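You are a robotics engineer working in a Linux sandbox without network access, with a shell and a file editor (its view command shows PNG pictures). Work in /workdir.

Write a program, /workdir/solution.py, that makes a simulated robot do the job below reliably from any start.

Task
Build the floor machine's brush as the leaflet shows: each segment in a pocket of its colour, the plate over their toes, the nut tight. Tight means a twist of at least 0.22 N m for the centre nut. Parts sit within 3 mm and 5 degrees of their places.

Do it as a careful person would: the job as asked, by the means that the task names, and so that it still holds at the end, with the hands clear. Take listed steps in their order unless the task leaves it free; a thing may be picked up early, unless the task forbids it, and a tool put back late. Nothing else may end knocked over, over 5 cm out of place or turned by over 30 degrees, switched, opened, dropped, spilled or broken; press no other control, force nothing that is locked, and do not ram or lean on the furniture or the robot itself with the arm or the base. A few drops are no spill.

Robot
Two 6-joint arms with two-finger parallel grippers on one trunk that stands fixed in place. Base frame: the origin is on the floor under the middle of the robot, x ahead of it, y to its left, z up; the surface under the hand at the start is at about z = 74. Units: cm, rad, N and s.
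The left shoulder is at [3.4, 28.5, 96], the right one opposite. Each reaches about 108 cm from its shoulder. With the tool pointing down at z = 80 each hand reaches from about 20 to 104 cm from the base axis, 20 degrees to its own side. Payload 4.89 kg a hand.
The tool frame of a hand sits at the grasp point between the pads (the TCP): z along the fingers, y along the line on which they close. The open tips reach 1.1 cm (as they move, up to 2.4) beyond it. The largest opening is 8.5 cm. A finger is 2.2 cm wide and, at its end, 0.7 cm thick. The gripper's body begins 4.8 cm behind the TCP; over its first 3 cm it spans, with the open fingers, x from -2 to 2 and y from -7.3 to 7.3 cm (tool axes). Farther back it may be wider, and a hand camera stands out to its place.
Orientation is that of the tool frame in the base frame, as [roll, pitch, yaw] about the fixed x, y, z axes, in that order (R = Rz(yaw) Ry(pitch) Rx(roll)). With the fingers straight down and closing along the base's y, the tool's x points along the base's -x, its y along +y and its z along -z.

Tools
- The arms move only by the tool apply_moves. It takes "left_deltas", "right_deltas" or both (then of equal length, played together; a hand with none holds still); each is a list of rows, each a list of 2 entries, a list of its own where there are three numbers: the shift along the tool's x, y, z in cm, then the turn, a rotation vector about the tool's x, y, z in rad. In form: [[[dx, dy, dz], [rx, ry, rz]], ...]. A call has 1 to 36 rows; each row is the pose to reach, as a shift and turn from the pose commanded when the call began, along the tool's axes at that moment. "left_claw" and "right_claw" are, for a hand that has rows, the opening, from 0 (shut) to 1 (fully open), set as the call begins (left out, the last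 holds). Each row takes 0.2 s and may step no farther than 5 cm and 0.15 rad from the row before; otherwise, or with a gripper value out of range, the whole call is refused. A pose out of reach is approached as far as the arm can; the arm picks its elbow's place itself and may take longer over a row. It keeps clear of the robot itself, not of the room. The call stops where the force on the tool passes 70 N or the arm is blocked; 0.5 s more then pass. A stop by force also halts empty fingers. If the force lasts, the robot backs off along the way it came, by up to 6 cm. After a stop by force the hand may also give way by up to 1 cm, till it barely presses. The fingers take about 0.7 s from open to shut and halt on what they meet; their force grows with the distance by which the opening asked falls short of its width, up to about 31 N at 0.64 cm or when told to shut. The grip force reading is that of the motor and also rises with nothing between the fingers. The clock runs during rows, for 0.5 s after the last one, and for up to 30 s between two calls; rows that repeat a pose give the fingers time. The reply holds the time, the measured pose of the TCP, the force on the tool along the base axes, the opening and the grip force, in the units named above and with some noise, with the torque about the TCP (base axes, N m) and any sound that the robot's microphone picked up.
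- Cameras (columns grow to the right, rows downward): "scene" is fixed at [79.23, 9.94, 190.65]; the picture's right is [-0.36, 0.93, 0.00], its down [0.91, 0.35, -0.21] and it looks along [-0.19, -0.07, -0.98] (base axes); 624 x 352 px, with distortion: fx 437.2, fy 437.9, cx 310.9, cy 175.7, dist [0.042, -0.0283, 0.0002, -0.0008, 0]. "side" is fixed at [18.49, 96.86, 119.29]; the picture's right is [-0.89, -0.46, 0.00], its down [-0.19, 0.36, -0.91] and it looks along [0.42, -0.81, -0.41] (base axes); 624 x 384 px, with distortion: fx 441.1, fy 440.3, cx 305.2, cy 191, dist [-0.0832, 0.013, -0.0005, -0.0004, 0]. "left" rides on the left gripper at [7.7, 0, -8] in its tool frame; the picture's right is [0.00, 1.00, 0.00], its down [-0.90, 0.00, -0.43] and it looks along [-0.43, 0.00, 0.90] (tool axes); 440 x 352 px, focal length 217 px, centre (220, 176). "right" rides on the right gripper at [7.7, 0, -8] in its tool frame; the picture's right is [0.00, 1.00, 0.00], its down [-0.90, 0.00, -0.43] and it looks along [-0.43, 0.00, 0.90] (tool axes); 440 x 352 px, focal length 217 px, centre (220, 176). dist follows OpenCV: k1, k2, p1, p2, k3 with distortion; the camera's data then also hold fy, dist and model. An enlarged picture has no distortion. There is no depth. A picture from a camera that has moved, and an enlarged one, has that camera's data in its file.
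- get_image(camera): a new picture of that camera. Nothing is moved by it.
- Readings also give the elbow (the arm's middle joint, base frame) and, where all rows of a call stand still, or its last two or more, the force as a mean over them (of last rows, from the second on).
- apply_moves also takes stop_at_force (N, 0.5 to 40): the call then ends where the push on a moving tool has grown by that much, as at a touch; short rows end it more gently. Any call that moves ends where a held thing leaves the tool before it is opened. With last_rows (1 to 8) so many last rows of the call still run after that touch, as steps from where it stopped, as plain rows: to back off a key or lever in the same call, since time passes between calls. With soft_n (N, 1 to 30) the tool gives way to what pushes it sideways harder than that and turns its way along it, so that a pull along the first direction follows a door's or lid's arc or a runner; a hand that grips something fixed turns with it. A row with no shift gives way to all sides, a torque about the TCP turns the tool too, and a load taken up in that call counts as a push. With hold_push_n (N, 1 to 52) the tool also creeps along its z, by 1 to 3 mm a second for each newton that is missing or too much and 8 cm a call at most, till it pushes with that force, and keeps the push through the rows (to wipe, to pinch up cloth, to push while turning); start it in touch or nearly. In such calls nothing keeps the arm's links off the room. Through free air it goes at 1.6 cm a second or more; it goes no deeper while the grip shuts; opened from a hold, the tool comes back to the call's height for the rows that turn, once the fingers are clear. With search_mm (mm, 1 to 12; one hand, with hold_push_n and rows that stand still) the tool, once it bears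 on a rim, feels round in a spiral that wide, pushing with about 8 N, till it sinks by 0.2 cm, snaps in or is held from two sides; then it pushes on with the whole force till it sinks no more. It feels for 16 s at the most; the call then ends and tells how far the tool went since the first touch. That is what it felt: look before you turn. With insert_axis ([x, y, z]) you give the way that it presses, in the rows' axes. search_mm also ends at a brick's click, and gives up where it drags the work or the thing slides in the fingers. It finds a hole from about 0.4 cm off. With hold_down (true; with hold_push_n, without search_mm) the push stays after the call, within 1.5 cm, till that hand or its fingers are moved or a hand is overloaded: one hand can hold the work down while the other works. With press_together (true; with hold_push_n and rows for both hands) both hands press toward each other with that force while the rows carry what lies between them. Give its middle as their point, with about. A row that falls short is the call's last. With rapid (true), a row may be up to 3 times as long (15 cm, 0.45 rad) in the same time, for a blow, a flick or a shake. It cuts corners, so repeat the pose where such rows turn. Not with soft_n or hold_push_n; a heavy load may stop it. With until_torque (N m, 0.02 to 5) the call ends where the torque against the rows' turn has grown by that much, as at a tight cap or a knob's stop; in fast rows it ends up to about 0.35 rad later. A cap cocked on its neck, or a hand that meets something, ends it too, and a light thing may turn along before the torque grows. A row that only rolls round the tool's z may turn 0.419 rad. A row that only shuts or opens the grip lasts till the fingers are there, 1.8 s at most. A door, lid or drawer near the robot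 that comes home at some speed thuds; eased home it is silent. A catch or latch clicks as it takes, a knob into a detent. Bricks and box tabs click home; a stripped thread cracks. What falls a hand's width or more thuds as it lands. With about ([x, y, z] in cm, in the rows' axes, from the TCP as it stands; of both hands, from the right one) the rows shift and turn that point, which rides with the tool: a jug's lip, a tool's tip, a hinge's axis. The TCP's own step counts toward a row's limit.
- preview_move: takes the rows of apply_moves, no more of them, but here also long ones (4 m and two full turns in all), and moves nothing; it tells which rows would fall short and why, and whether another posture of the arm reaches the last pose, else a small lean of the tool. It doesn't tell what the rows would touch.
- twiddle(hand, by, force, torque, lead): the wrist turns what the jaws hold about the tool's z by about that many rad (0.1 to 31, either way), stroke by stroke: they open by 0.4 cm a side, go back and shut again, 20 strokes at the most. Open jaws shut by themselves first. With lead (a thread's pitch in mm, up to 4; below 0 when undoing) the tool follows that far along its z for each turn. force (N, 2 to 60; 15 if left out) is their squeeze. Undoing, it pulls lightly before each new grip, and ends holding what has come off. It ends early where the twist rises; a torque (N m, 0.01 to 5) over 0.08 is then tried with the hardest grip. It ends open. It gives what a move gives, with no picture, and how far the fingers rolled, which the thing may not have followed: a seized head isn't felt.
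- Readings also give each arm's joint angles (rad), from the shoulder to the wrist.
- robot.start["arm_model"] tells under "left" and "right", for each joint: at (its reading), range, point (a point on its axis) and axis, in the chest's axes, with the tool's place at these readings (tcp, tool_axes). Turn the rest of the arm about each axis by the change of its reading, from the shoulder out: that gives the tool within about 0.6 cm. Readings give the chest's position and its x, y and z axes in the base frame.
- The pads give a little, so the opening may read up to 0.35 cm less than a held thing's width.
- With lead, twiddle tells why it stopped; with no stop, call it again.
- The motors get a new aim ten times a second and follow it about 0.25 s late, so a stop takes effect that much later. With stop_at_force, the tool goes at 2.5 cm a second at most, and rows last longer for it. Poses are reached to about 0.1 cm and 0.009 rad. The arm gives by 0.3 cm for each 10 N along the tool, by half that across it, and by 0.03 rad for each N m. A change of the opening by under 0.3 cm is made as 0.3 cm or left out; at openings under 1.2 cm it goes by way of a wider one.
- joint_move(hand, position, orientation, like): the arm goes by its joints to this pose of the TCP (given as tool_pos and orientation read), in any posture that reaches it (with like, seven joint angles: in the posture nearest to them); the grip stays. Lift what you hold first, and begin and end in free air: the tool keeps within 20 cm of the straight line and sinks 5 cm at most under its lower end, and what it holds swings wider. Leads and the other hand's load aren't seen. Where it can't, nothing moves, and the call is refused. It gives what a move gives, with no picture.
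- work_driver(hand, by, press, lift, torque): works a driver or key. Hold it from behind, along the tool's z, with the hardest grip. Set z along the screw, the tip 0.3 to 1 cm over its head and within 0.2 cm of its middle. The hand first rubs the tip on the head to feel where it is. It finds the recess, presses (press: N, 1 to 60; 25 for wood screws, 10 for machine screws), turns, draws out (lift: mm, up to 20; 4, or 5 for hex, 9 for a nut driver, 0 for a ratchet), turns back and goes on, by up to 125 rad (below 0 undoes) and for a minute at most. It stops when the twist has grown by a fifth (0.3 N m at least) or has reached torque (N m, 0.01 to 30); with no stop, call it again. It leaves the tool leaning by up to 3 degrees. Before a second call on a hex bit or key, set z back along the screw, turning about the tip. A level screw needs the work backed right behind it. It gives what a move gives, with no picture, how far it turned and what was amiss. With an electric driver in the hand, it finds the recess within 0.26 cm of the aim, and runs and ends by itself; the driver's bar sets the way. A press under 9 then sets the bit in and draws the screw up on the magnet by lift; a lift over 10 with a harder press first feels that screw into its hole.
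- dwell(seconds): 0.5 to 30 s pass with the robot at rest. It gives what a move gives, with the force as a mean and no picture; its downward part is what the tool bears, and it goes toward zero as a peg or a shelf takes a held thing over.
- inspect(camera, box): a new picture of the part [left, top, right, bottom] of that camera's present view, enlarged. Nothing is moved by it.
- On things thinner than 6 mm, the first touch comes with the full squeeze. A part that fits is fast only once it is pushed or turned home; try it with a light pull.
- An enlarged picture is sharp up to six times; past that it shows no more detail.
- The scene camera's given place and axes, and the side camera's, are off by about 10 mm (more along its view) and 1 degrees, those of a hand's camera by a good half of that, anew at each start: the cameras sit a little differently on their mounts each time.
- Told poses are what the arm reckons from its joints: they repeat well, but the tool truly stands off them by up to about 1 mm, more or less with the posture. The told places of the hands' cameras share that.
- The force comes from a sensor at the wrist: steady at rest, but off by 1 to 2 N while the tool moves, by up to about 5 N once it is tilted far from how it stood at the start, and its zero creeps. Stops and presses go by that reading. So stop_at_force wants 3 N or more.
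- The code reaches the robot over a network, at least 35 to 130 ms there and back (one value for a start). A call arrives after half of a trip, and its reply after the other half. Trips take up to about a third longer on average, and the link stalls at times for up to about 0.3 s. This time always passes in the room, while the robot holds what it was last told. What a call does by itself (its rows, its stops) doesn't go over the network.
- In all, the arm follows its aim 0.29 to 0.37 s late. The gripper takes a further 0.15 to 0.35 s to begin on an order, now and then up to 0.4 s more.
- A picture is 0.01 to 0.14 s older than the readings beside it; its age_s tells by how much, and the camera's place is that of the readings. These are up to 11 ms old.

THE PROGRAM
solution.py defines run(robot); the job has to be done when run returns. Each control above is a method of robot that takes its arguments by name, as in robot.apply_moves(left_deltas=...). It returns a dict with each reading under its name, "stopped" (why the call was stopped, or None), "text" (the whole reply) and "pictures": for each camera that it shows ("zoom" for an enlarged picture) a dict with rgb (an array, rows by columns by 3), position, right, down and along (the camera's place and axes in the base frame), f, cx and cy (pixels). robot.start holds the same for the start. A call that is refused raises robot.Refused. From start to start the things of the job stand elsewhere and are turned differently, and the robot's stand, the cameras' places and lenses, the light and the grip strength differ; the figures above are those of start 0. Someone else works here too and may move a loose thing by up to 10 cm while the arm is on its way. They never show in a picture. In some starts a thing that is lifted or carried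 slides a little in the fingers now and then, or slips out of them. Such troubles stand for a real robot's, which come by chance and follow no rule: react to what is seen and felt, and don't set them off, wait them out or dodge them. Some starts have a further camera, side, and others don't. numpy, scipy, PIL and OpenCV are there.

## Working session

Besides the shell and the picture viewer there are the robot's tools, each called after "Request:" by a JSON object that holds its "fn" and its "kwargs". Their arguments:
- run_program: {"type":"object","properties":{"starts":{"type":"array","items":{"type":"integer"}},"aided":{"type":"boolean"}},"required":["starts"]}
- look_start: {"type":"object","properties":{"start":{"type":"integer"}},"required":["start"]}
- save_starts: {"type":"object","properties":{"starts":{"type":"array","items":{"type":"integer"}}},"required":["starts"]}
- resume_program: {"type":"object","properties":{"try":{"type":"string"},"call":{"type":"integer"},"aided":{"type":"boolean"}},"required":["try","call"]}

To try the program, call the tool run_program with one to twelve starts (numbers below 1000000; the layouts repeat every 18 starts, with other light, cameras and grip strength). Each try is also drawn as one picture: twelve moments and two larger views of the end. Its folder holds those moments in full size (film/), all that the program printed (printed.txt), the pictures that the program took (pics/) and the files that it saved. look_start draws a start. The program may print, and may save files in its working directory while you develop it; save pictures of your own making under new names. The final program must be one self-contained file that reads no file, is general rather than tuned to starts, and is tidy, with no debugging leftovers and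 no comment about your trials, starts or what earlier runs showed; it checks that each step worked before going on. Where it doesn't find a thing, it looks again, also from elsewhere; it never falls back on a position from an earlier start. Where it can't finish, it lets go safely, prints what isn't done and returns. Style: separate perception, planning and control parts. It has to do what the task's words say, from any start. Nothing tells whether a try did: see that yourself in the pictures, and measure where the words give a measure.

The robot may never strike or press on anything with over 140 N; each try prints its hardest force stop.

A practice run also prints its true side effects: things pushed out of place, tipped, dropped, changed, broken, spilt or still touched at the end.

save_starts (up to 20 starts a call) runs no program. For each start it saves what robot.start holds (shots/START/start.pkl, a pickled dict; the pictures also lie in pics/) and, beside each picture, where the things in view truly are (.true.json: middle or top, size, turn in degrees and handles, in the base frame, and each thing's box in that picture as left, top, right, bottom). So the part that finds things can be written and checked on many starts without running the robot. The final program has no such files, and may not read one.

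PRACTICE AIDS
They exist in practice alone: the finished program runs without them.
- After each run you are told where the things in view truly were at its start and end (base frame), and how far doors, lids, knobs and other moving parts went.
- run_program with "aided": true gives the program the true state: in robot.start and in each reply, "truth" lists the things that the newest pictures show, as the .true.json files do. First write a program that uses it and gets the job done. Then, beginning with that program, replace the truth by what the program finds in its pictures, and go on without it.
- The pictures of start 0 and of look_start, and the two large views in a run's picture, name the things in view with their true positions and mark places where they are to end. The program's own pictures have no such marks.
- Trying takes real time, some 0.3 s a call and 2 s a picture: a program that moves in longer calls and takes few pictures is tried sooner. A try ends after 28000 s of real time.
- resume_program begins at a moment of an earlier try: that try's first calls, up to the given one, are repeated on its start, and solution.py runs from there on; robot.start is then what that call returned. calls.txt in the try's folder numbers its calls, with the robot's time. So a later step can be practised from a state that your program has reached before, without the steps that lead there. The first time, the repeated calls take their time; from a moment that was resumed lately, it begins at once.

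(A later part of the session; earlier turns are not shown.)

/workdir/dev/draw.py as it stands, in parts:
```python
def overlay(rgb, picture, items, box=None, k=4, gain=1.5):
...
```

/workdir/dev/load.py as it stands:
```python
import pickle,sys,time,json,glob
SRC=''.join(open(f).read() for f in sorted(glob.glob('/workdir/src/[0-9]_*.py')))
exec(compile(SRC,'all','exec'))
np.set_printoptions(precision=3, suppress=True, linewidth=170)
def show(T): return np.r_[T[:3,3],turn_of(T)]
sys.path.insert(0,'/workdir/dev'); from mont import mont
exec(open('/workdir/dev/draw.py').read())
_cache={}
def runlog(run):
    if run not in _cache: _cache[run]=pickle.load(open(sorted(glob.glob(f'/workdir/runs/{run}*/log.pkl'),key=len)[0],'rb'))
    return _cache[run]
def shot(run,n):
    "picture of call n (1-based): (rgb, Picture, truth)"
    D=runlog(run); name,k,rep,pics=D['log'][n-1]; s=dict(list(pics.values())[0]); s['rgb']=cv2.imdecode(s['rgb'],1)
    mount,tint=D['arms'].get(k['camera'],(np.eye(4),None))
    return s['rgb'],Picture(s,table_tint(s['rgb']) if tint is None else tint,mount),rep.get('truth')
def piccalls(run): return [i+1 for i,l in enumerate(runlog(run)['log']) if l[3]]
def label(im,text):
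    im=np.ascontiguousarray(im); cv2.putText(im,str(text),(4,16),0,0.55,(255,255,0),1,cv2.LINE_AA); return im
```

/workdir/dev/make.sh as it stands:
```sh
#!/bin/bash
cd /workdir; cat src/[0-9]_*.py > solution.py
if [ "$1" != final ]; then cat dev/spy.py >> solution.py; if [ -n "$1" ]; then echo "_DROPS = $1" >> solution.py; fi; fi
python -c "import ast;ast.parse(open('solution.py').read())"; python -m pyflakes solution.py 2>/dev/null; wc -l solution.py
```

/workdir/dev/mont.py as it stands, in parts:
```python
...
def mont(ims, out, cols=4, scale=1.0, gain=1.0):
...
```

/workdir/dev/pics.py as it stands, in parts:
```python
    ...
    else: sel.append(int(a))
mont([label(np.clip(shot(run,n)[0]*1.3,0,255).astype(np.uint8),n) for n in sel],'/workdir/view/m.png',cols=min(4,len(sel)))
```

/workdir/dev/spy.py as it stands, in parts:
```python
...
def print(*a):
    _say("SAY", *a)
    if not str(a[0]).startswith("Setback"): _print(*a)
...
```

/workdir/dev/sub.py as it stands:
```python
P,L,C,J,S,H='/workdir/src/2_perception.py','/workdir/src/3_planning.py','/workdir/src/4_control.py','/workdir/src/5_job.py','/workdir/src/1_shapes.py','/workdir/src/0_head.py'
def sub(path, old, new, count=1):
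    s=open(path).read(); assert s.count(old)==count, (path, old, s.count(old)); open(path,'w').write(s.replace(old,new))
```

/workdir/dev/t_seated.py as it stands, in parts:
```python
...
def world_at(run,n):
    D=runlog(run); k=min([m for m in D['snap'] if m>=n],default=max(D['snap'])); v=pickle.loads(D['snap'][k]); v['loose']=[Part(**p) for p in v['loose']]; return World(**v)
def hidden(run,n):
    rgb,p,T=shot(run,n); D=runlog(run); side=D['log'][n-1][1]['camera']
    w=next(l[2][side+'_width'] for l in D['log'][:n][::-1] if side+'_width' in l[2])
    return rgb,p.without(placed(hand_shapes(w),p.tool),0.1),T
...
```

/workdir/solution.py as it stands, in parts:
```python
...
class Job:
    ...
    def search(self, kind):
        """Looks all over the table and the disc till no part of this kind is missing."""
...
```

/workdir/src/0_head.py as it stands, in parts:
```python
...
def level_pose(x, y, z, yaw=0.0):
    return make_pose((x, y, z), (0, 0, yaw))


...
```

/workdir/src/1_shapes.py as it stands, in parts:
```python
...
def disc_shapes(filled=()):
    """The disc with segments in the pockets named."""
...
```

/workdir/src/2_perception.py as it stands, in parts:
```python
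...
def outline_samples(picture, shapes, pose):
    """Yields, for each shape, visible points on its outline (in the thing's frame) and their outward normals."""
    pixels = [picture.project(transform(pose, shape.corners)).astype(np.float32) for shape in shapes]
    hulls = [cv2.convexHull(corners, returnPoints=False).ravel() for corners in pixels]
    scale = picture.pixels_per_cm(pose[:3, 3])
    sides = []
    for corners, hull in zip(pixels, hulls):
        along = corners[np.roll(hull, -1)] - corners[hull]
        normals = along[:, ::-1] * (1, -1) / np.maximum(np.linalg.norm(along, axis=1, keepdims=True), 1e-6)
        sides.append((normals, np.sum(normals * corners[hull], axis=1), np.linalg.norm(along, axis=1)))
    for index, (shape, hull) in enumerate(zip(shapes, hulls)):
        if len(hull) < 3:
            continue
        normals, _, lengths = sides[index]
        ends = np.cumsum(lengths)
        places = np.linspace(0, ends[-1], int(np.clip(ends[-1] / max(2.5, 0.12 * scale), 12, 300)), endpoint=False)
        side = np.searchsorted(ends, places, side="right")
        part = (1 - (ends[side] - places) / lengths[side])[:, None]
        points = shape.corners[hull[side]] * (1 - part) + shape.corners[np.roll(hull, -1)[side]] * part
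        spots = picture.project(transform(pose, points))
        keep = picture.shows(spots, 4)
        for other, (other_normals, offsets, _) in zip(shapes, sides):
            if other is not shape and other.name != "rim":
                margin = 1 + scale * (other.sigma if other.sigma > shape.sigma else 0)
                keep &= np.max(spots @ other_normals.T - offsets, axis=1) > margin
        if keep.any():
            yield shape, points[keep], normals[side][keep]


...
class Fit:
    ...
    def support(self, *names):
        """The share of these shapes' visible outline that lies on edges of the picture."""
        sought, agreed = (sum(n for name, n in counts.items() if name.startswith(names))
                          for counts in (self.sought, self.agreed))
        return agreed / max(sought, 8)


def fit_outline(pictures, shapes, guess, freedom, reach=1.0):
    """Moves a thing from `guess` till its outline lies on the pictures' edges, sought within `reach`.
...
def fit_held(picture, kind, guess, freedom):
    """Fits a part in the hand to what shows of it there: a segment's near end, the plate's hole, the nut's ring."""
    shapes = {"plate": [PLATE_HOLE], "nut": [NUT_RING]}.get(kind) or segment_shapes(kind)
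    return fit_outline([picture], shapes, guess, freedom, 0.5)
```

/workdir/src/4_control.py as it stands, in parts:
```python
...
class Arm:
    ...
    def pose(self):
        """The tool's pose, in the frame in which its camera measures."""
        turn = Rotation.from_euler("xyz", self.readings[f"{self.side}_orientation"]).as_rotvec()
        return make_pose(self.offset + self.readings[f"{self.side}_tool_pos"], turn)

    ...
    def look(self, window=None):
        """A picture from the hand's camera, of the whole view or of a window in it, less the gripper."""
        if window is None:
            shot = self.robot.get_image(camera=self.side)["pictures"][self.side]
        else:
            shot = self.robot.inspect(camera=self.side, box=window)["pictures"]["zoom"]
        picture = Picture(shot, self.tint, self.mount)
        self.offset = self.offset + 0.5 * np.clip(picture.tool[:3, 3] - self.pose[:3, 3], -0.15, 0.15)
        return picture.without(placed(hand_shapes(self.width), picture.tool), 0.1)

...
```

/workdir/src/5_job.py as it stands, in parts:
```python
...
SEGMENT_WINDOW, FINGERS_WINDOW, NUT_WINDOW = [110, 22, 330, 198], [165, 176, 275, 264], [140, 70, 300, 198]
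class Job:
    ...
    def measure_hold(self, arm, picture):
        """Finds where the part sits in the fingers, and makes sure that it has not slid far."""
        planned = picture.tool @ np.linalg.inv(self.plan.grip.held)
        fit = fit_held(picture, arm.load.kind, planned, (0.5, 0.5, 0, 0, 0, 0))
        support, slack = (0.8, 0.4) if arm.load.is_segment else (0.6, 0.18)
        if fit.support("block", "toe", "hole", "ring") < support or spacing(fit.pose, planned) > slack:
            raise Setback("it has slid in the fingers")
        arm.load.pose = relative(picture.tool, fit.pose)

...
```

```bash
cd /workdir && cat > /tmp/e.py <<'EOF'
exec(open('dev/sub.py').read())
sub(P,'''other is not shape and other.name != "rim":''','''other is not shape and other.name not in ("rim", "body"):''')
EOF
python /tmp/e.py; python dev/t_survey.py nut 014_start1 014_start13 2>&1 | cut -c1-150 | grep survey; cat > /tmp/a.py <<'EOF'
__name__='x'; exec(open('/workdir/dev/t_seated.py').read())
for f in sorted(glob.glob('/workdir/runs/01[0-9]_*/trace.txt')):
    run=f.split('/')[-2]; out=[]
    for line in open(f):
        m=re.match(r'\[(\d+) \d+s\] held \[(.*?)\] (\S+) \((.*?)\) \(\[(.*?)\], (\S+), (\d+)',line)
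        if not m: continue
        n=int(m[1]); D=runlog(run)
        if not isinstance(D,dict) or 'arms' not in D or D['log'][n-1][1].get('box')!=FINGERS_WINDOW: continue
        rgb,p,T=hidden(run,n); x,y,z,yaw=map(float,m[4].split(',')); guess=level_pose(x+0.1,y-0.1,z,math.radians(yaw))
        kind='nut' if p.maps['brass'][150:280,150:290].mean()>0.1 else 'plate'
        fit=fit_held(p,kind,guess,(0.5,0.5,0,0,0,0)); out.append(f"{kind[0]} {m[3]}->{fit.support('hole','ring'):.2f} d{np.hypot(fit.pose[0,3]-x,fit.pose[1,3]-y):.3f}")
    if out: print(run,out)
    _cache.clear()
EOF
python /tmp/a.py 2>&1 | tail -22
```

```text
   survey 362 [60.8 -4.2 76. ] (array([62.5 , -3.55, 79.35]), 25, 16, np.float64(1.01)) ([62.3, -3.6, 79.3], 65.0, 0)
   survey 379 [63.  -1.5 76. ] (array([62.36, -3.71, 79.31]), 33, 9, np.float32(1.27)) ([62.3, -3.6, 79.3], 65.0, 0)
   survey 461 [64.5 -5.5 76. ] (array([62.36, -3.62, 79.35]), -20, 6, np.float64(1.13)) ([62.3, -3.6, 79.3], 65.0, 0)
   survey 468 [62.4 -3.6 78.4] (array([62.4 , -3.63, 79.35]), 20, 8, np.float64(1.04)) ([62.3, -3.6, 79.3], 65.0, 0)
   survey 465 [64.   0.8 76. ] (array([63.53, -1.66, 79.21]), -5, 18, np.float32(0.99)) ([63.4, -1.4, 79.3], 43.0, 0)
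   survey 548 [66.2 -5.2 76. ] (array([63.41, -1.51, 79.29]), 3, 5, np.float32(1.36)) ([63.4, -1.4, 79.3], 43.0, 0)
   survey 570 [ 56.1 -23.9  74.8] (array([ 56.1 , -23.9 ,  74.69]), 2, 6, np.float32(1.24)) ([56.1, -23.8, 74.8], 34.0, 0)
011_start6 ['p 1.0->1.00 d0.007', 'p 0.91->0.82 d0.009', 'n 1.0->1.00 d0.004', 'n 1.0->1.00 d0.003']
011_start7 ['p 1.0->1.00 d0.009', 'p 1.0->1.00 d0.005', 'n 1.0->1.00 d0.009', 'n 1.0->1.00 d0.003']
011_start8 ['p 1.0->1.00 d0.002', 'p 1.0->1.00 d0.006', 'n 1.0->1.00 d0.004', 'n 1.0->1.00 d0.012']
011_start9 ['p 1.0->1.00 d0.011', 'p 0.91->0.91 d0.005', 'n 0.84->1.00 d0.013', 'n 1.0->1.00 d0.002']
012_start3 ['p 1.0->0.91 d0.011', 'n 1.0->1.00 d0.002']
012_start5 ['p 1.0->1.00 d0.010', 'n 1.0->1.00 d0.005']
012_start6 ['p 0.91->0.82 d0.010', 'n 1.0->1.00 d0.006']
013_start10 ['p 1.0->1.00 d0.007']
013_start12 ['p 1.0->1.00 d0.005', 'p 1.0->1.00 d0.008']
013_start13 ['p 1.0->1.00 d0.006']
013_start14 ['p 0.86->0.82 d0.012']
013_start16 ['p 0.91->0.95 d0.015']
013_start17 ['p 0.86->0.82 d0.009']
013_start2 ['p 1.0->0.95 d0.007']
014_start0 ['p 1.0->1.00 d0.005']
014_start1 ['p 1.0->1.00 d0.006', 'n 1.0->1.00 d0.013']
014_start13 ['p 1.0->1.00 d0.005', 'p 0.59->1.00 d0.010', 'p 0.5->1.00 d0.018', 'p 0.55->1.00 d0.021', 'p 0.5->1.00 d0.014', 'p 0.59->1.00 d0.004', 'p 0.64->1.00 d0.018', 'n 1.0->1.00 d0.012']
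014_start14 ['p 0.77->1.00 d0.013']
014_start16 ['p 1.0->1.00 d0.005']
014_start17 ['p 0.86->1.00 d0.003']
014_start2 ['p 0.86->1.00 d0.004']
014_start7 ['p 0.18->0.59 d0.043', 'p 0.23->0.59 d0.036', 'p 0.77->1.00 d0.020']
```

```bash
cd /workdir && for v in "10 0.4" "10 0.25" "6 0.2"; do set -- $v; sed -i -E "s/bore = [0-9]+ \* greenness/bore = $1 * greenness/; s/\(0, 0\), 14\), 0.0, [0-9.]+\)/(0, 0), 14), 0.0, $2)/" src/2_perception.py; echo "== $v"; python /tmp/a.py 2>&1 | grep -o "p [0-9.]*->[0-9.]* d[0-9.]*" | sed 's/p [0-9.]*->//' | sort | head -7 | tr '\n' ';'; echo; done
```

```text
== 10 0.4
0.68 d0.018;0.77 d0.011;0.77 d0.014;0.77 d0.022;0.77 d0.043;0.82 d0.003;0.82 d0.008;
== 10 0.25
0.82 d0.006;0.82 d0.014;0.82 d0.018;0.82 d0.019;0.86 d0.013;0.86 d0.020;0.86 d0.038;
== 6 0.2
0.68 d0.040;0.73 d0.046;0.82 d0.017;0.86 d0.009;0.86 d0.015;0.91 d0.011;1.00 d0.002;
```

```bash
cd /workdir && sed -i -E "s/bore = [0-9]+ \* greenness/bore = 8 * greenness/; s/\(0, 0\), 14\), 0.0, [0-9.]+\)/(0, 0), 14), 0.0, 0.2)/" src/2_perception.py; python /tmp/a.py 2>&1 | grep -o "p [0-9.]*->[0-9.]* d[0-9.]*" | sed 's/p [0-9.]*->//' | sort | head -7 | tr '\n' ';'; sed -i 's/else (0.6, 0.18)/else (0.5, 0.18)/' src/5_job.py; grep -n "0.18)" src/5_job.py; sed -n 1,30p dev/t_detect.py
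```

```text
0.82 d0.013;0.82 d0.018;0.82 d0.018;0.82 d0.048;0.86 d0.020;0.91 d0.011;0.91 d0.012;365:        support, slack = (0.8, 0.4) if arm.load.is_segment else (0.5, 0.18)
404:        self.view(arm, world.disc[:3, 3], 34, 0.18)
import pickle,sys,json,glob,time
exec(''.join(open(f'src/{n}.py').read() for n in ('0_head','1_shapes','2_perception')))
np.set_printoptions(precision=2, suppress=True, linewidth=160)
ids=list(range(18))+list(range(100,118)) if len(sys.argv)<2 else [int(a) for a in sys.argv[1:]]
tot={}
for i in ids:
    s=pickle.load(open(f'shots/{i}/start.pkl','rb'))
    T={}
    for f in glob.glob(f'shots/{i}/pics/*.true.json'):
        for t in json.load(open(f))['things']: T[(t['name'],tuple(t['centre']))]=t
    T=list(T.values()); t0=time.time()
    pics={c:Picture(s['pictures'][c],table_tint(s['pictures'][c]['rgb']),np.eye(4)) for c in ('scene','left','right')}
    lf=find_leaflet([pics['left'],pics['right']],74)
    tl=[t for t in T if 'leaflet' in t['name']]
    line=f"{i} leaf {None if lf is None else (transform(lf,[9.65,0,0])[:2],round(math.degrees(yaw_of(lf))-90))} true {[(t['centre'][:2],t['yaw']) for t in tl]}"
    for c,p in pics.items():
        d=find_disc(p,75.4); td=[t for t in T if 'disc' in t['name']][0]; off=np.zeros(2)
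        if d is not None:
            f=fit_outline([p],disc_shapes(),d,(2,2,2,0,0,0.2),1.5); off=f.pose[:2,3]-td['centre'][:2]
            line+=f"\n   {c} disc {off} {wrap(math.degrees(yaw_of(f.pose))-td['yaw'],90):.1f} s{f.support('rim'):.2f}/{f.support('mark'):.2f}"
        else: line+=f"\n   {c} disc none"
        for kind,nm in (('red','segment'),('blue','segment'),('plate','plate'),('nut','nut')):
            for part in find_parts(p,kind,74,hidden=[([LEAFLET_BOARD],lf)] if lf is not None else []):
                t=min((t for t in T if nm in t['name']),key=lambda t:np.linalg.norm(part.pose[:2,3]-off-t['centre'][:2]))
                e=np.linalg.norm(part.pose[:2,3]-off-t['centre'][:2]); a=wrap(math.degrees(yaw_of(part.pose))-t['yaw'],360) if nm=='segment' else 0
                k='false' if e>3.5 else 'flip' if abs(a)>150 else 'yaw' if abs(a)>12 else 'ok'
                tot[(c,nm,k)]=tot.get((c,nm,k),0)+1
                line+=f" {kind[0]}{'' if k=='ok' else ':'+k+str(part.pose[:2,3].round())}"
    print(line, f'{time.time()-t0:.1f}s')
print(sorted(tot.items()))
```

```bash
cd /workdir && dev/make.sh '{"count":{"plate":2,"nut":2},"chance":0.12,"over":0.75,"seed":0,"filled":0}'
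```

```text
1986 solution.py
```

Request:
{"fn": "run_program", "kwargs": {"starts": [18,20,22,24,26,29], "aided": true}}

```text
start 18: the program ran to its end; ended at 786 s after 274 calls; force stops 0; side effects: none; picture: runs/015_start18/film.png
truly, at the start (base frame, cm): brush disc middle [54.9, 7.7, 76.5], turned 3.0 degrees; brush segment middle [75.4, 47.9, 76.5], turned -81.0 degrees; brush segment middle [70.4, 38.9, 76.5], turned 3.0 degrees; brush segment middle [48.3, -31.0, 76.5], turned 60.0 degrees; brush segment middle [73.7, 29.5, 76.5], turned -105.0 degrees; brush segment middle [50.8, -11.4, 76.5], turned -169.0 degrees; brush segment middle [67.8, -43.0, 76.5], turned 119.0 degrees; brush segment middle [56.6, 30.9, 76.5], turned -31.0 degrees; brush segment middle [76.7, -30.8, 76.5], turned -113.0 degrees; clamp plate middle [58.8, 53.2, 74.8], turned 55.0 degrees; centre nut middle [66.2, -16.7, 74.8], turned -38.0 degrees; brush leaflet middle [86.1, -2.6, 87.3], turned -86.0 degrees
truly, at the end (base frame, cm): brush disc middle [55.1, 7.8, 76.5], turned 4.0 degrees; brush segment middle [63.5, 8.3, 78.0], turned 4.0 degrees; brush segment middle [60.7, 14.2, 78.0], turned 49.0 degrees; brush segment middle [46.6, 7.2, 78.0], turned -176.0 degrees; brush segment middle [49.5, 1.3, 78.0], turned -131.0 degrees; brush segment middle [54.5, 16.3, 78.0], turned 94.0 degrees; brush segment middle [48.7, 13.4, 78.0], turned 139.0 degrees; brush segment middle [55.7, -0.8, 78.0], turned -86.0 degrees; brush segment middle [61.5, 2.2, 78.0], turned -41.0 degrees; clamp plate middle [55.1, 7.7, 77.0], turned 55.0 degrees; centre nut middle [55.1, 7.8, 78.6], turned -62.0 degrees
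The brush is built.
calls 274 robot 786s real 355s

start 20: the program ran to its end; ended at 975 s after 346 calls; force stops 0; side effects: none; picture: runs/015_start20/film.png
truly, at the start (base frame, cm): brush disc middle [77.1, 0.4, 76.5], turned -88.0 degrees; brush segment middle [99.5, 26.3, 76.5], turned -111.0 degrees; brush segment middle [87.0, 34.9, 76.5], turned -137.0 degrees; brush segment middle [70.4, -42.1, 76.5], turned -99.0 degrees; brush segment middle [70.2, 45.5, 76.5], turned 83.0 degrees; brush segment middle [61.2, -22.0, 76.5], turned 171.0 degrees; brush segment middle [101.0, -36.0, 76.5], turned 78.0 degrees; brush segment middle [75.3, 33.9, 76.5], turned 25.0 degrees; brush segment middle [82.0, -37.2, 76.5], turned -12.0 degrees; clamp plate middle [70.2, 22.9, 74.8], turned 159.0 degrees; centre nut middle [67.4, -57.5, 74.8], turned -147.0 degrees
truly, at the end (base frame, cm): brush disc middle [76.9, 0.5, 76.5], turned -88.0 degrees; brush segment middle [85.5, 0.8, 78.0], turned 2.0 degrees; brush segment middle [82.8, 6.7, 78.0], turned 47.0 degrees; brush segment middle [77.2, -8.0, 78.0], turned -88.0 degrees; brush segment middle [70.7, 6.2, 78.0], turned 137.0 degrees; brush segment middle [68.5, 0.2, 78.0], turned -178.0 degrees; brush segment middle [71.2, -5.7, 78.0], turned -133.0 degrees; brush segment middle [76.7, 9.0, 78.0], turned 92.0 degrees; brush segment middle [83.2, -5.3, 78.0], turned -43.0 degrees; clamp plate middle [77.0, 0.5, 77.0], turned -173.0 degrees; centre nut middle [76.9, 0.5, 78.6], turned 165.0 degrees
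truly, parts that move: light switch rocker turns from -7 (shut) to 7 (open) degrees: 7 at the start, 7 to 7 on the way, 7 at the end
The brush is built.
calls 346 robot 975s real 464s

start 22: the program ran to its end; ended at 1582 s after 652 calls; force stops 0; side effects: none; picture: runs/015_start22/film.png
truly, at the start (base frame, cm): brush disc middle [75.5, 6.0, 76.5], turned -90.0 degrees; brush segment middle [82.8, 45.4, 76.5], turned -78.0 degrees; brush segment middle [66.6, 29.9, 76.5], turned 124.0 degrees; brush segment middle [86.1, -14.0, 76.5], turned 145.0 degrees; brush segment middle [94.0, 44.9, 76.5], turned -154.0 degrees; brush segment middle [63.3, -16.5, 76.5], turned 168.0 degrees; brush segment middle [63.2, -38.2, 76.5], turned -85.0 degrees; brush segment middle [67.0, 45.4, 76.5], turned -34.0 degrees; brush segment middle [81.0, -30.4, 76.5], turned 96.0 degrees; clamp plate middle [84.5, 28.7, 74.8], turned 114.0 degrees; centre nut middle [100.1, -21.0, 74.8], turned -179.0 degrees; brush leaflet middle [103.4, 6.0, 87.3], turned -90.0 degrees
truly, at the end (base frame, cm): brush disc middle [75.5, 5.9, 76.5], turned -90.0 degrees; brush segment middle [84.0, 5.9, 78.0], turned 0.0 degrees; brush segment middle [81.5, -0.1, 78.0], turned -46.0 degrees; brush segment middle [75.5, -2.6, 78.0], turned -90.0 degrees; brush segment middle [81.5, 11.9, 78.0], turned 45.0 degrees; brush segment middle [67.0, 5.9, 78.0], turned -180.0 degrees; brush segment middle [69.4, 11.9, 78.0], turned 135.0 degrees; brush segment middle [75.4, 14.4, 78.0], turned 90.0 degrees; brush segment middle [69.5, -0.1, 78.0], turned -135.0 degrees; clamp plate middle [75.5, 5.9, 77.0], turned 115.0 degrees; centre nut middle [75.5, 5.9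, 78.6], turned 109.0 degrees
The brush is built.
calls 652 robot 1582s real 819s

start 24: the program ran to its end; ended at 1362 s after 516 calls; force stops 0; side effects: none; picture: runs/015_start24/film.png
truly, at the start (base frame, cm): brush disc middle [56.5, -11.7, 76.5], turned -80.0 degrees; brush segment middle [40.4, 19.9, 76.5], turned -87.0 degrees; brush segment middle [58.3, 24.6, 76.5], turned -15.0 degrees; brush segment middle [74.1, -57.6, 76.5], turned 162.0 degrees; brush segment middle [57.1, 14.1, 76.5], turned -156.0 degrees; brush segment middle [47.3, -35.4, 76.5], turned -113.0 degrees; brush segment middle [55.7, -43.2, 76.5], turned 81.0 degrees; brush segment middle [73.7, 35.2, 76.5], turned -45.0 degrees; brush segment middle [75.1, -38.9, 76.5], turned 74.0 degrees; clamp plate middle [72.3, 12.9, 74.8], turned 90.0 degrees; centre nut middle [68.3, -43.7, 74.8], turned 68.0 degrees
truly, at the end (base frame, cm): brush disc middle [56.6, -11.6, 76.5], turned -80.0 degrees; brush segment middle [65.0, -10.1, 78.0], turned 10.0 degrees; brush segment middle [51.8, -18.6, 78.0], turned -125.0 degrees; brush segment middle [48.2, -13.1, 78.0], turned -170.0 degrees; brush segment middle [61.5, -4.6, 78.0], turned 55.0 degrees; brush segment middle [55.1, -3.2, 78.0], turned 100.0 degrees; brush segment middle [63.6, -16.4, 78.0], turned -35.0 degrees; brush segment middle [58.1, -20.0, 78.0], turned -80.0 degrees; brush segment middle [49.7, -6.7, 78.0], turned 146.0 degrees; clamp plate middle [56.6, -11.6, 77.0], turned 95.0 degrees; centre nut middle [56.6, -11.6, 78.6], turned -111.0 degrees
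truly, parts that move: light switch rocker turns from -7 (shut) to 7 (open) degrees: 7 at the start, 7 to 7 on the way, 7 at the end
The brush is built.
calls 516 robot 1362s real 627s

start 26: the program ran to its end; ended at 569 s after 275 calls; force stops 0; side effects: none; picture: runs/015_start26/film.png
truly, at the start (base frame, cm): brush disc middle [59.3, 8.3, 76.5], turned -83.0 degrees; brush segment middle [48.2, 28.8, 76.5], turned -16.0 degrees; brush segment middle [50.2, 42.5, 76.5], turned -155.0 degrees; brush segment middle [45.0, -18.8, 76.5], turned -8.0 degrees; brush segment middle [48.2, 51.8, 76.5], turned -33.0 degrees; brush segment middle [70.5, -13.3, 76.5], turned 139.0 degrees; brush segment middle [68.4, -42.4, 76.5], turned 57.0 degrees; brush segment middle [61.0, 56.8, 76.5], turned 22.0 degrees; brush segment middle [62.5, -29.6, 76.5], turned 98.0 degrees; clamp plate middle [74.5, 39.9, 74.8], turned 90.0 degrees; centre nut middle [84.2, -22.7, 74.8], turned -91.0 degrees; brush leaflet middle [87.3, 11.5, 87.3], turned -88.0 degrees
truly, at the end (base frame, cm): brush disc middle [59.3, 8.3, 76.5], turned -83.0 degrees; brush segment middle [67.8, 9.3, 77.9], turned 7.0 degrees; brush segment middle [64.7, 14.9, 77.9], turned 52.0 degrees; brush segment middle [60.3, -0.2, 77.9], turned -84.0 degrees; brush segment middle [54.0, 1.6, 77.9], turned -128.0 degrees; brush segment middle [50.8, 7.3, 77.9], turned -173.0 degrees; brush segment middle [66.0, 3.0, 77.9], turned -38.0 degrees; brush segment middle [58.4, 16.8, 77.9], turned 97.0 degrees; brush segment middle [52.7, 13.6, 77.9], turned 141.0 degrees; clamp plate middle [59.3, 8.4, 77.0], turned 95.0 degrees; centre nut middle [64.7, -1.8, 76.2],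 turned -76.0 degrees
Stopped: no nut part was found that the hands can take
Not done: the nut is not tight
calls 275 robot 568s real 254s

start 29: the program ran to its end; ended at 2098 s after 1020 calls; force stops 0; side effects: none; picture: runs/015_start29/film.png
truly, at the start (base frame, cm): brush disc middle [64.7, -22.5, 76.5], turned -92.0 degrees; brush segment middle [66.8, 0.1, 76.5], turned 135.0 degrees; brush segment middle [62.8, 20.9, 76.5], turned 64.0 degrees; brush segment middle [63.8, -60.3, 76.5], turned 40.0 degrees; brush segment middle [71.3, 40.7, 76.5], turned 19.0 degrees; brush segment middle [78.0, -44.8, 76.5], turned -43.0 degrees; brush segment middle [66.3, -51.9, 76.5], turned -8.0 degrees; brush segment middle [70.1, 26.7, 76.5], turned -94.0 degrees; brush segment middle [66.2, -42.9, 76.5], turned -25.0 degrees; clamp plate middle [80.7, 19.7, 74.8], turned 147.0 degrees; centre nut middle [51.1, -48.4, 74.8], turned 172.0 degrees
truly, at the end (base frame, cm): brush disc middle [65.1, -22.2, 76.5], turned -92.0 degrees; brush segment middle [65.3, -13.8, 77.9], turned 88.0 degrees; brush segment middle [59.3, -16.1, 77.9], turned 133.0 degrees; brush segment middle [64.8, -30.7, 77.9], turned -92.0 degrees; brush segment middle [58.9, -28.1, 77.9], turned -137.0 degrees; brush segment middle [73.5, -22.5, 77.9], turned -2.0 degrees; brush segment middle [70.9, -28.5, 77.9], turned -47.0 degrees; brush segment middle [56.6, -21.9, 77.9], turned 178.0 degrees; brush segment middle [71.3, -16.4, 77.9], turned 43.0 degrees; clamp plate middle [65.1, -22.2, 77.0], turned 138.0 degrees; centre nut middle [53.0, -42.0, 74.8], turned 43.0 degrees
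Stopped: a nut part would not go to its place
Not done: the nut is not tight
calls 1020 robot 2098s real 1053s
```

```bash
cd /workdir && tr_() { grep -v _claw runs/$1/trace.txt | grep -v "apply_moves" | sed -E 's/ [0-9]+s\]/]/'; }; for s in 26 29; do echo "=== $s"; tr_ 015_start$s | awk '/PICK plate/{f=1} f' | grep -E "PICK|held|DEVDROP|LOCATED|home|SAY|FELT|took|twiddle" | cut -c1-140 | head -44; done
```

```text
=== 26
[168] PICK plate (74.47,40.00,74.79,y0,t0) left pocket None  w 3.2 lean 0 0 up 0.9
[175] held [3 1] 1.0 (74.60,40.13,81.98,0.5) ([74.5, 40.0, 82.7], 90.0, 1)
[175] DEVDROP plate 6 10
[179] SAY Setback with a plate part: it slipped out of the fingers
[189] LOCATED ('plate', '(65.19,24.24,75.88,y152,t14)', 1.23, ([65.2, 24.1, 76.0], 92.0, 14))
[191] PICK plate (65.19,24.24,75.88,y152,t14) left pocket None relay w 3.2 lean 14 0 up 101.4
[212] LOCATED ('plate', '(65.07,32.99,74.77,y-109,t1)', 1.25, ([65.1, 32.9, 74.8], 93.0, 0))
[214] PICK plate (65.06,32.98,74.79,y-109,t0) left pocket None  w 3.2 lean 0 0 up 1.3
[221] held [ 2 -2] 1.0 (65.02,32.95,82.04,-109.3) ([65.0, 32.9, 82.9], 93.0, 1)
[221] DEVDROP plate 1 8
[224] SAY Setback with a plate part: it slipped out of the fingers
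[234] LOCATED ('plate', '(64.48,30.54,74.78,y-110,t1)', 1.25, ([64.5, 30.5, 74.8], 95.0, 0))
[236] PICK plate (64.47,30.53,74.79,y-110,t0) left pocket None  w 3.2 lean 0 0 up 1.4
[243] held [ 9 -3] 1.0 (64.39,30.43,81.97,-109.7) ([64.4, 30.5, 82.7], 95.0, 0)
[249] home True [0.05 0.01 0.07]
[252] PICK nut (84.20,-22.42,74.79,y0,t0) right pocket None  w 3.7 lean 0 0 up 2.9
[259] held [ 0 -3] 1.0 (84.21,-22.65,81.98,0.1) ([84.2, -22.8, 82.8], -91.0, 0)
[259] DEVDROP nut 8 13
[263] SAY Setback with a nut part: it slipped out of the fingers
[274] LOCATED ('nut', '(64.72,-1.56,76.19,y2,t2)', 1.46, ([64.7, -1.8, 76.2], -76.0, 0))
[274] SAY Stopped: no nut part was found that the hands can take
[275] SAY Not done: the nut is not tight
=== 29
[334] PICK plate (80.64,19.66,74.80,y0,t0) left pocket None  w 3.2 lean 0 0 up 1.9
[341] held [18  6] 1.0 (80.87,19.81,81.96,-0.1) ([80.8, 19.8, 82.7], 147.0, 1)
[341] SAY Setback with a plate part: it has slid in the fingers
[348] PICK plate (80.00,21.00,74.80,y0,t0) left pocket None  w 3.2 lean 0 0 up 1.9
[355] held [-4 -4] 1.0 (80.03,20.94,81.99,-0.1) ([80.0, 20.9, 82.8], 147.0, 0)
[355] DEVDROP plate 6 13
[359] SAY Setback with a plate part: it slipped out of the fingers
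[369] LOCATED ('plate', '(73.56,2.41,74.73,y-92,t1)', 1.24, ([73.6, 2.4, 74.8], 147.0, 0))
[371] PICK plate (73.56,2.40,74.80,y-92,t0) left pocket None  w 3.2 lean 0 0 up 2.8
[378] held [-5 -2] 0.91 (73.49,2.40,82.03,-92.1) ([73.6, 2.4, 82.8], 147.0, 0)
[378] DEVDROP plate 4 8
[382] SAY Setback with a plate part: it slipped out of the fingers
[392] LOCATED ('plate', '(70.62,-6.29,76.19,y53,t18)', 1.24, ([70.7, -6.3, 76.3], 139.0, 18))
[395] PICK plate (70.62,-6.29,76.19,y53,t18) right pocket None relay w 3.2 lean 18 0 up 102.6
[417] LOCATED ('plate', '(71.00,0.04,74.84,y170,t1)', 1.24, ([71.1, 0.0, 74.8], 139.0, 0))
[423] PICK plate (71.01,0.04,74.80,y170,t0) left pocket None  w 3.2 lean 0 0 up 2.9
[430] held [ 1 -1] 1.0 (70.95,0.00,82.03,170.1) ([71.1, 0.0, 82.8], 139.0, 0)
[435] home True [-0.   -0.01  0.02]
[438] PICK nut (50.97,-48.37,74.80,y0,t0) right pocket None  w 3.7 lean 0 0 up 2.3
[446] held [ 0 -2] 1.0 (50.98,-48.38,81.98,0.1) ([51.1, -48.4, 82.7], 172.0, 0)
[448] DEVDROP nut 2 12
[451] SAY Setback with a nut part: it slipped out of the fingers
[461] LOCATED ('nut', '(62.14,-27.89,81.24,y-2,t6)', 1.37, ([62.2, -27.9, 81.2], 62.0, 7))
[461] PICK nut (62.14,-27.89,81.24,y-2,t6) right pocket None relay w 3.7 lean 6 0 up 107.3
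[466] took True 3.72
[482] LOCATED ('nut', '(53.32,-41.74,74.87,y27,t29)', 1.25, ([53.1, -42.0, 74.8], 62.0, 0))
[482] PICK nut (53.32,-41.74,74.87,y27,t29) right pocket None relay w 3.7 lean 14 15 up 107.1
[487] took True 3.56
[503] LOCATED ('nut', '(52.90,-42.21,74.75,y30,t14)', 1.3, ([52.8, -42.3, 74.8], 65.0, 0))
[503] PICK nut (52.90,-42.21,74.80,y30,t0) right pocket None  w 3.7 lean 0 0 up 2.0
[511] held [-26  -1] 0.94 (52.75,-42.36,81.93,30.3) ([52.8, -42.4, 82.7], 65.0, 1)
[511] SAY Setback with a nut part: it has slid in the fingers
[516] PICK nut (53.00,-42.00,74.80,y30,t0) right pocket None  w 3.7 lean 0 0 up 2.0
[523] held [-3 -3] 0.9 (52.62,-42.01,81.97,30.3) ([52.7, -42.0, 82.7], 64.0, 0)
[523] DEVDROP nut 1 8
[526] SAY Setback with a nut part: it slipped out of the fingers
[537] LOCATED ('nut', '(55.92,-36.82,74.81,y-2,t15)', 1.25, ([55.9, -37.0, 74.8], 57.0, 0))
[537] PICK nut (55.92,-36.82,74.80,y-2,t0) right pocket None  w 3.7 lean 0 0 up 2.2
[545] held [ 0 -4] 0.9 (55.84,-37.05,81.97,-2.3) ([55.9, -37.0, 82.8], 58.0, 0)
[550] held [ 0 -3] 1.0 (62.12,-24.72,104.57,-2.3) ([62.2, -24.7, 105.3], 58.0, 0)
[555] held [ 0 -3] 1.0 (62.26,-24.70,104.60,-2.3) ([62.4, -24.7, 105.4], 58.0, 0)
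[559] SAY Setback with a nut part: it would not go over the stud
[564] PICK nut (53.00,-42.00,74.80,y-2,t0) right pocket None  w 3.7 lean 0 0 up 2.0
[571] held [ 2 -2] 1.0 (52.90,-41.91,82.01,-2.4) ([53.0, -41.9, 82.8], 58.0, 0)
```

```bash
cd /workdir && tr_() { grep -v _claw runs/$1/trace.txt | grep -v "apply_moves" | sed -E 's/ [0-9]+s\]/]/'; }; for s in 22 24; do echo "=== $s"; tr_ 015_start$s | grep -E "DEVDROP|LOCATED|SAY|FELT|took|SPIRAL|relay" | cut -c1-130 | head -50; done
```

```text
=== 22
[109] SAY Setback with a blue part: it slipped out of the fingers
[119] LOCATED ('blue', '(63.10,-38.14,76.68,y-85,t3)', 1.11, ([63.2, -38.2, 76.5], -85.0, 0))
[186] SPIRAL
[198] DEVDROP plate 1 8
[201] SAY Setback with a plate part: it slipped out of the fingers
[212] LOCATED ('plate', '(83.24,25.38,74.81,y-107,t1)', 1.25, ([83.3, 25.3, 74.8], 115.0, 0))
[221] DEVDROP plate 3 7
[225] SAY Setback with a plate part: it slipped out of the fingers
[235] LOCATED ('plate', '(81.00,21.80,75.93,y40,t14)', 1.24, ([81.0, 21.7, 76.0], 109.0, 14))
[237] PICK plate (81.00,21.80,75.93,y40,t14) left pocket None relay w 3.2 lean 14 0 up 101.5
[260] LOCATED ('plate', '(80.07,29.99,74.81,y151,t2)', 1.24, ([80.1, 29.9, 74.8], 111.0, 0))
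[275] SPIRAL
[279] PICK nut (99.15,-21.08,74.83,y0,t0) right pocket None relay w 3.7 lean 14 14 up 106.9
[284] took True 3.8
[297] DEVDROP nut 4 10
[301] SAY Setback with a nut part: it slipped out of the fingers
[311] LOCATED ('nut', '(85.26,-11.74,74.83,y-4,t2)', 1.49, ([85.4, -11.7, 74.8], 169.0, 0))
[319] DEVDROP nut 1 7
[322] SAY Setback with a nut part: it slipped out of the fingers
[333] LOCATED ('nut', '(84.61,-11.70,74.82,y0,t2)', 1.46, ([84.8, -11.7, 74.8], 173.0, 0))
[355] SAY Setback with a nut part: it would not go over the stud
[381] SAY Setback with a nut part: it would not go over the stud
[407] SAY Setback with a nut part: it would not go over the stud
[429] SAY Setback with a nut part: it has slid in the fingers
[446] SAY Setback with a nut part: it has slid in the fingers
[472] SAY Setback with a nut part: it would not go over the stud
[498] SAY Setback with a nut part: it would not go over the stud
[510] SAY Setback with a nut part: it has slid in the fingers
[527] SAY Setback with a nut part: it has slid in the fingers
[553] SAY Setback with a nut part: it would not go over the stud
[579] SAY Setback with a nut part: it would not go over the stud
[580] SAY Setback with a nut part: it slipped out of the fingers
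[591] LOCATED ('nut', '(81.50,-14.63,74.82,y-2,t3)', 1.51, ([81.7, -14.6, 74.8], 157.0, 0))
[604] SAY Setback with a nut part: it has slid in the fingers
[621] SAY Setback with a nut part: it has slid in the fingers
[651] FELT nut -0.05
[652] SAY The brush is built.
=== 24
[43] SAY Setback with a red part: it has slid in the fingers
[57] SAY Setback with a red part: it slipped out of the fingers
[67] LOCATED ('red', '(66.20,-14.76,77.56,y136,t92)', 1.17, ([66.3, -14.7, 77.6], 136.0, 93))
[68] PICK red (66.20,-14.76,77.56,y136,t92) right pocket 0 relay w 7.4 lean 32 60 up 118.6
[73] took True 7.34
[91] LOCATED ('red', '(64.41,-32.87,76.72,y-0,t1)', 1.11, ([64.4, -32.7, 76.5], 0.0, 0))
[99] SAY Setback with a red part: it has slid in the fingers
[116] SPIRAL
[155] PICK red (73.80,35.11,76.55,y-45,t0) left pocket 6 relay w 3.0 lean 13 0 up 111.9
[160] took True 3.02
[162] SAY Setback with a red part: it slipped out of the fingers
[172] LOCATED ('red', '(70.23,40.24,75.35,y1,t94)', 1.22, ([70.3, 40.2, 75.4], 1.0, 93))
[174] PICK red (70.23,40.24,75.35,y1,t94) left pocket 6 relay w 7.4 lean 49 45 up 117.0
[179] took True 7.34
[197] LOCATED ('red', '(65.21,33.77,76.75,y-133,t5)', 1.11, ([65.4, 33.7, 76.5], -134.0, 0))
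[207] SAY Setback with a red part: it has slid in the fingers
[216] SAY Setback with a red part: it is not where it was
[226] LOCATED ('red', '(63.13,41.78,76.72,y-142,t6)', 1.06, ([63.0, 42.0, 76.5], -143.0, 0))
[269] SAY Setback with a blue part: it has slid in the fingers
[336] DEVDROP plate 3 9
[340] SAY Setback with a plate part: it slipped out of the fingers
[350] LOCATED ('plate', '(68.81,7.25,74.78,y58,t1)', 1.22, ([68.9, 7.3, 74.8], 93.0, 0))
[360] SAY Setback with a plate part: it has slid in the fingers
[374] DEVDROP plate 1 8
[377] SAY Setback with a plate part: it slipped out of the fingers
[387] LOCATED ('plate', '(67.49,7.96,74.76,y124,t1)', 1.25, ([67.5, 8.0, 74.8], 97.0, 0))
[402] SPIRAL
[415] DEVDROP nut 8 20
[419] SAY Setback with a nut part: it slipped out of the fingers
[429] LOCATED ('nut', '(61.99,-26.66,75.86,y8,t89)', 0.94, ([61.9, -26.6, 75.8], -170.0, 90))
[429] PICK nut (61.99,-26.66,75.86,y8,t89) right pocket None relay w 3.7 lean 5 0 side 206.8
[435] took True 3.56
[451] LOCATED ('nut', '(61.92,-36.06,75.70,y146,t93)', 0.98, ([61.8, -35.9, 75.8], 143.0, 90))
[451] PICK nut (61.92,-36.06,75.70,y146,t93) right pocket None relay w 3.7 lean 34 60 up 117.9
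[456] took True 3.6
[457] SAY Setback with a nut part: it slipped out of the fingers
[467] LOCATED ('nut', '(62.40,-40.84,74.84,y35,t15)', 1.33, ([62.2, -40.8, 74.8], -70.0, 180))
[475] DEVDROP nut 5 9
[479] SAY Setback with a nut part: it slipped out of the fingers
[490] LOCATED ('nut', '(62.91,-36.83,74.79,y-121,t1)', 1.39, ([62.8, -36.7, 74.8], -52.0, 0))
[515] FELT nut -0.03
[516] SAY The brush is built.
```

```bash
cd /workdir && cat > /tmp/a.py <<'EOF'
__name__='x'; exec(open('/workdir/dev/t_seated.py').read())
ims=[]
for r,n in (('015_start29',547),('015_start22',343),('015_start22',632),('015_start18',240)):
    pc=piccalls(r); n=min(pc,key=lambda m:abs(m-n)); rgb,p,t=hidden(r,n); w=world_at(r,n)
    if runlog(r)['log'][n-1][0]!='get_image': n=pc[pc.index(n)+1]; rgb,p,t=hidden(r,n)
    fit=fit_outline([p],disc_shapes(w.filled),w.disc,(1,1,0,0,0,0.1),0.7); print(r,n,fit.sought.get('rim'),fit.agreed.get('rim'),round(fit.support('block'),2),sum(v for k,v in fit.sought.items() if 'block' in k))
    ims.append(label(overlay(rgb,p,[(disc_shapes(w.filled),fit.pose,(0,255,255))],k=1,gain=1.2),n))
for r,n in (('015_start24',463),('015_start24',465),('015_start24',486),('015_start24',488)):
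    pc=piccalls(r); n=min(pc,key=lambda m:abs(m-n)); rgb,p,t=hidden(r,n)
    ims.append(label(cv2.resize(np.clip(rgb*1.3,0,255).astype(np.uint8)[88:264,110:330],None,fx=2,fy=2),n))
mont(ims,'/workdir/view/m.png',cols=4)
EOF
python /tmp/a.py
```

```text
015_start29 547 94 14 0.58 351
015_start22 343 77 35 0.59 339
015_start22 635 75 46 0.64 338
015_start18 241 91 91 0.81 293
```

View /workdir/view/m.png

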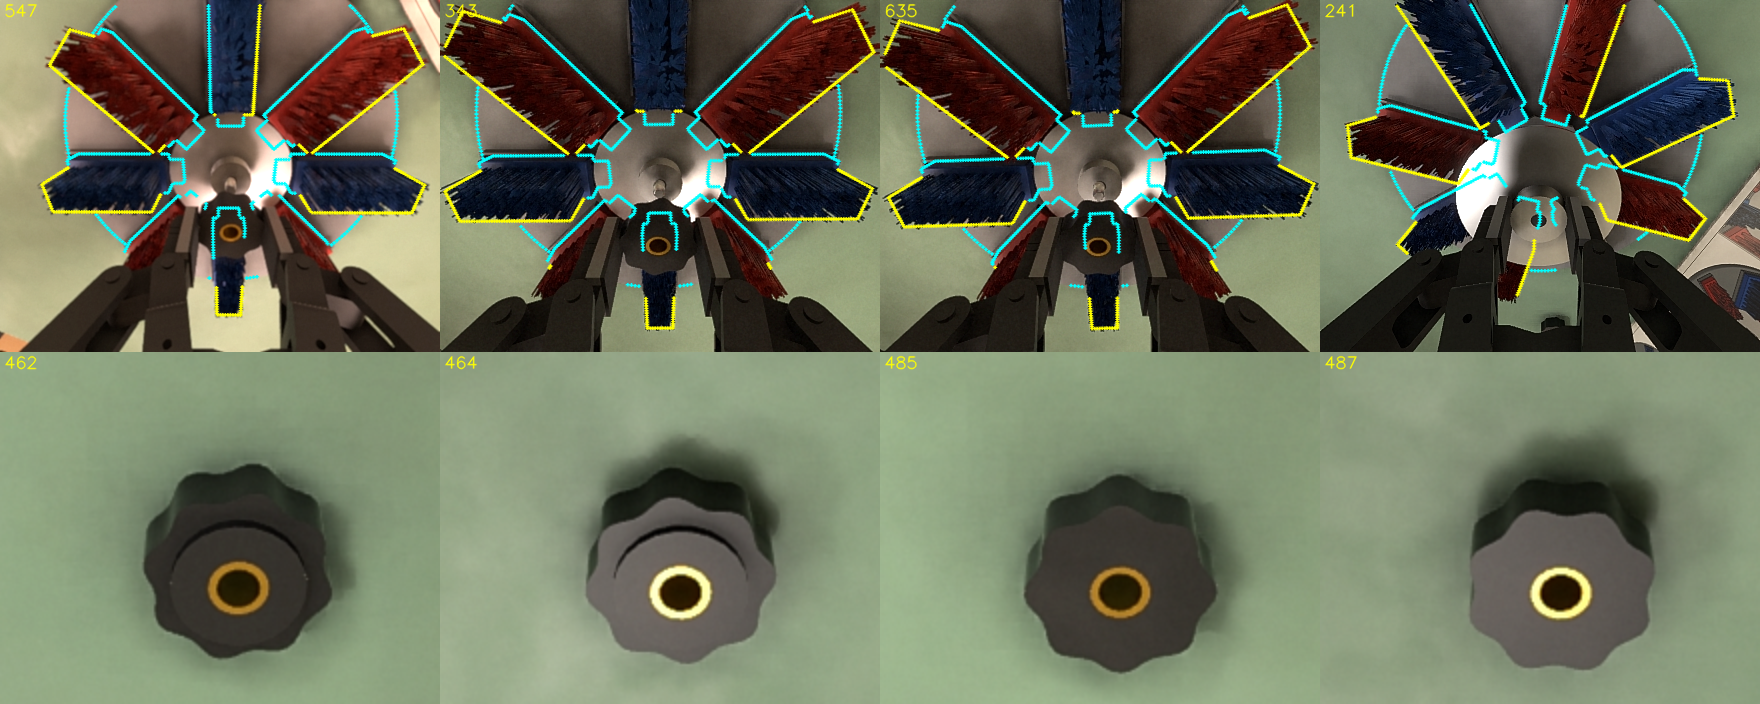

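```bash
cd /workdir && cat > /tmp/b.py <<'EOF'
import re,glob,numpy as np
for f in sorted(glob.glob('/workdir/runs/01[0-9]_*/trace.txt')):
    kind=None; out=[]; sp=False; d=None; h=None
    for l in open(f):
        m=re.search(r'PICK (\w+)',l)
        if m: kind=m[1]
        m=re.search(r'(disc True|held .*?) \(([^)]*)\) \(\[(.*?)\]',l)
        if m:
            e=np.array(eval(m[2]))[:2]-np.array(eval(m[3]))[:2]
            if m[1][0]=='d': d=e
            else: h=e
        if 'SPIRAL' in l: sp=True
        m=re.search(r'home (\w+) \[(.*)\]',l)
        if m:
            if kind in('plate','nut'): out.append(f"{kind[0]} {m[1][0]}{' SPIRAL' if sp else ''} d{np.round(d,2).tolist()} at[{' '.join(m[2].split())}]")
            sp=False
    if out: print(f.split('/')[-2],' | '.join(out))
EOF
python /tmp/b.py; grep -n "def fit_on_stud" -A22 runs/012_start3/solution.py
```

```text
010_start0 p T d[0.14, 0.05] at[-0. -0.03 0.14] | n T d[0.05, 0.13] at[-0.02 -0. 0.06]
010_start1 p T d[-0.01, 0.11] at[0.07 0. 0.15] | n T d[-0.09, -0.09] at[-0. 0.04 0.06]
010_start4 p T d[0.23, -0.01] at[0.04 0. 0.09] | n T d[0.06, 0.14] at[-0. 0.01 0.07]
011_start11 p T d[0.12, -0.04] at[0.24 0.09 -0.22] | n T d[0.17, 0.04] at[-0.04 0. 0.05]
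011_start6 p T d[-0.1, -0.01] at[0.05 -0.01 -0.04] | n T d[-0.04, 0.08] at[0.04 -0.01 0.05]
011_start7 p T d[-0.03, -0.08] at[-0.16 0.11 -0.15] | n T d[-0.16, -0.2] at[0.04 0.03 0.07]
011_start8 p T d[0.08, -0.03] at[0.02 0. 0.01] | n T d[0.13, 0.0] at[-0.03 0. 0.07]
011_start9 p T d[0.02, -0.04] at[-0.08 0.03 -0.01] | n T d[-0.02, -0.1] at[-0.02 -0.05 0.08]
012_start3 p T d[-0.03, 0.08] at[0.07 -0.02 0.05] | n T d[-0.06, -0.11] at[-0.01 0. 0.03]
012_start5 p T d[0.0, 0.02] at[0.02 0.02 0.02] | n T d[0.09, -0.15] at[-0.03 0.02 0.09]
012_start6 p T d[-0.06, 0.01] at[0.04 0.01 -0.02] | n T d[-0.05, 0.07] at[0.02 -0.02 0.08]
013_start10 p T SPIRAL d[-0.02, 0.02] at[0.09 -0.06 0.04]
013_start12 p F SPIRAL d[0.0, 0.18] at[0.01 -0.08 1.67] | p T SPIRAL d[0.03, 0.18] at[-0.02 -0.07 0.08]
013_start13 p T d[-0.03, 0.06] at[0.07 -0.02 0.04]
013_start14 p T d[-0.02, 0.17] at[-0.02 0. 0.01]
013_start16 p T SPIRAL d[0.09, 0.01] at[0.16 -0.26 -0.21]
013_start17 p T SPIRAL d[0.15, -0.15] at[-0.17 0.16 -0.04]
013_start2 p T d[0.17, 0.01] at[0.01 -0.03 -0.04]
014_start1 p T d[0.01, -0.01] at[-0.02 -0.02 -0.02]
014_start13 p T d[-0.09, -0.12] at[-0.03 0. -0.07]
015_start18 p T SPIRAL d[-0.04, -0.04] at[0.01 0.07 -0.03] | n T d[0.1, -0.09] at[-0.01 0.03 0.07]
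015_start20 n T d[0.05, 0.01] at[-0.01 0.08 -0.01]
015_start22 p T SPIRAL d[-0.05, -0.05] at[-0. 0.02 -0.] | n T d[-0.24, -0.09] at[-0.05 0.03 0.04]
015_start24 p T SPIRAL d[-0.08, -0.06] at[-0.01 0.05 -0.01] | n T d[0.03, -0.2] at[0.02 -0.06 0.06]
015_start26 p T SPIRAL d[-0.01, 0.05] at[0.05 0.01 0.07]
015_start29 p T d[-0.11, 0.0] at[-0. -0.01 0.02]
1710:    def fit_on_stud(self, arm, height, clear, slack):
1711-        """Puts the held plate or nut over the stud, down to this height above the disc's face."""
1712-        world = self.world
1713-        for _ in range(3):
1714-            self.view(arm, world.disc[:3, 3], 27, 0.03 if arm.load.kind == "plate" else 0.2)
1715-            self.measure_hold(arm, arm.look(FINGERS_WINDOW))
1716-            if not self.measure_disc(arm, [arm.look()], "rim"):
1717-                self.find_disc_again(arm)
1718-                continue
1719-            heading = yaw_of(arm.pose @ arm.load.pose)
1720-            if self.press_home(arm, level_pose(*world.disc[:2, 3], world.disc[2, 3] + height, heading), clear, slack):
1721-                return
1722-            self.rise(arm)
1723-        raise Setback("it would not go over the stud")
1724-
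1725-    def fit_plate(self, arm):
1726-        self.fit_on_stud(arm, TOE_HEIGHT, STUD_HEIGHT - TOE_HEIGHT + 0.5, 0.25)
1727-        arm.release()
1728-        self.world.fitted.add("plate")
1729-        self.rise(arm)
1730-
1731-    def fit_nut(self, arm):
1732-        """Starts the nut on the stud and screws it tight; backs it off and goes on if it binds too high."""
```

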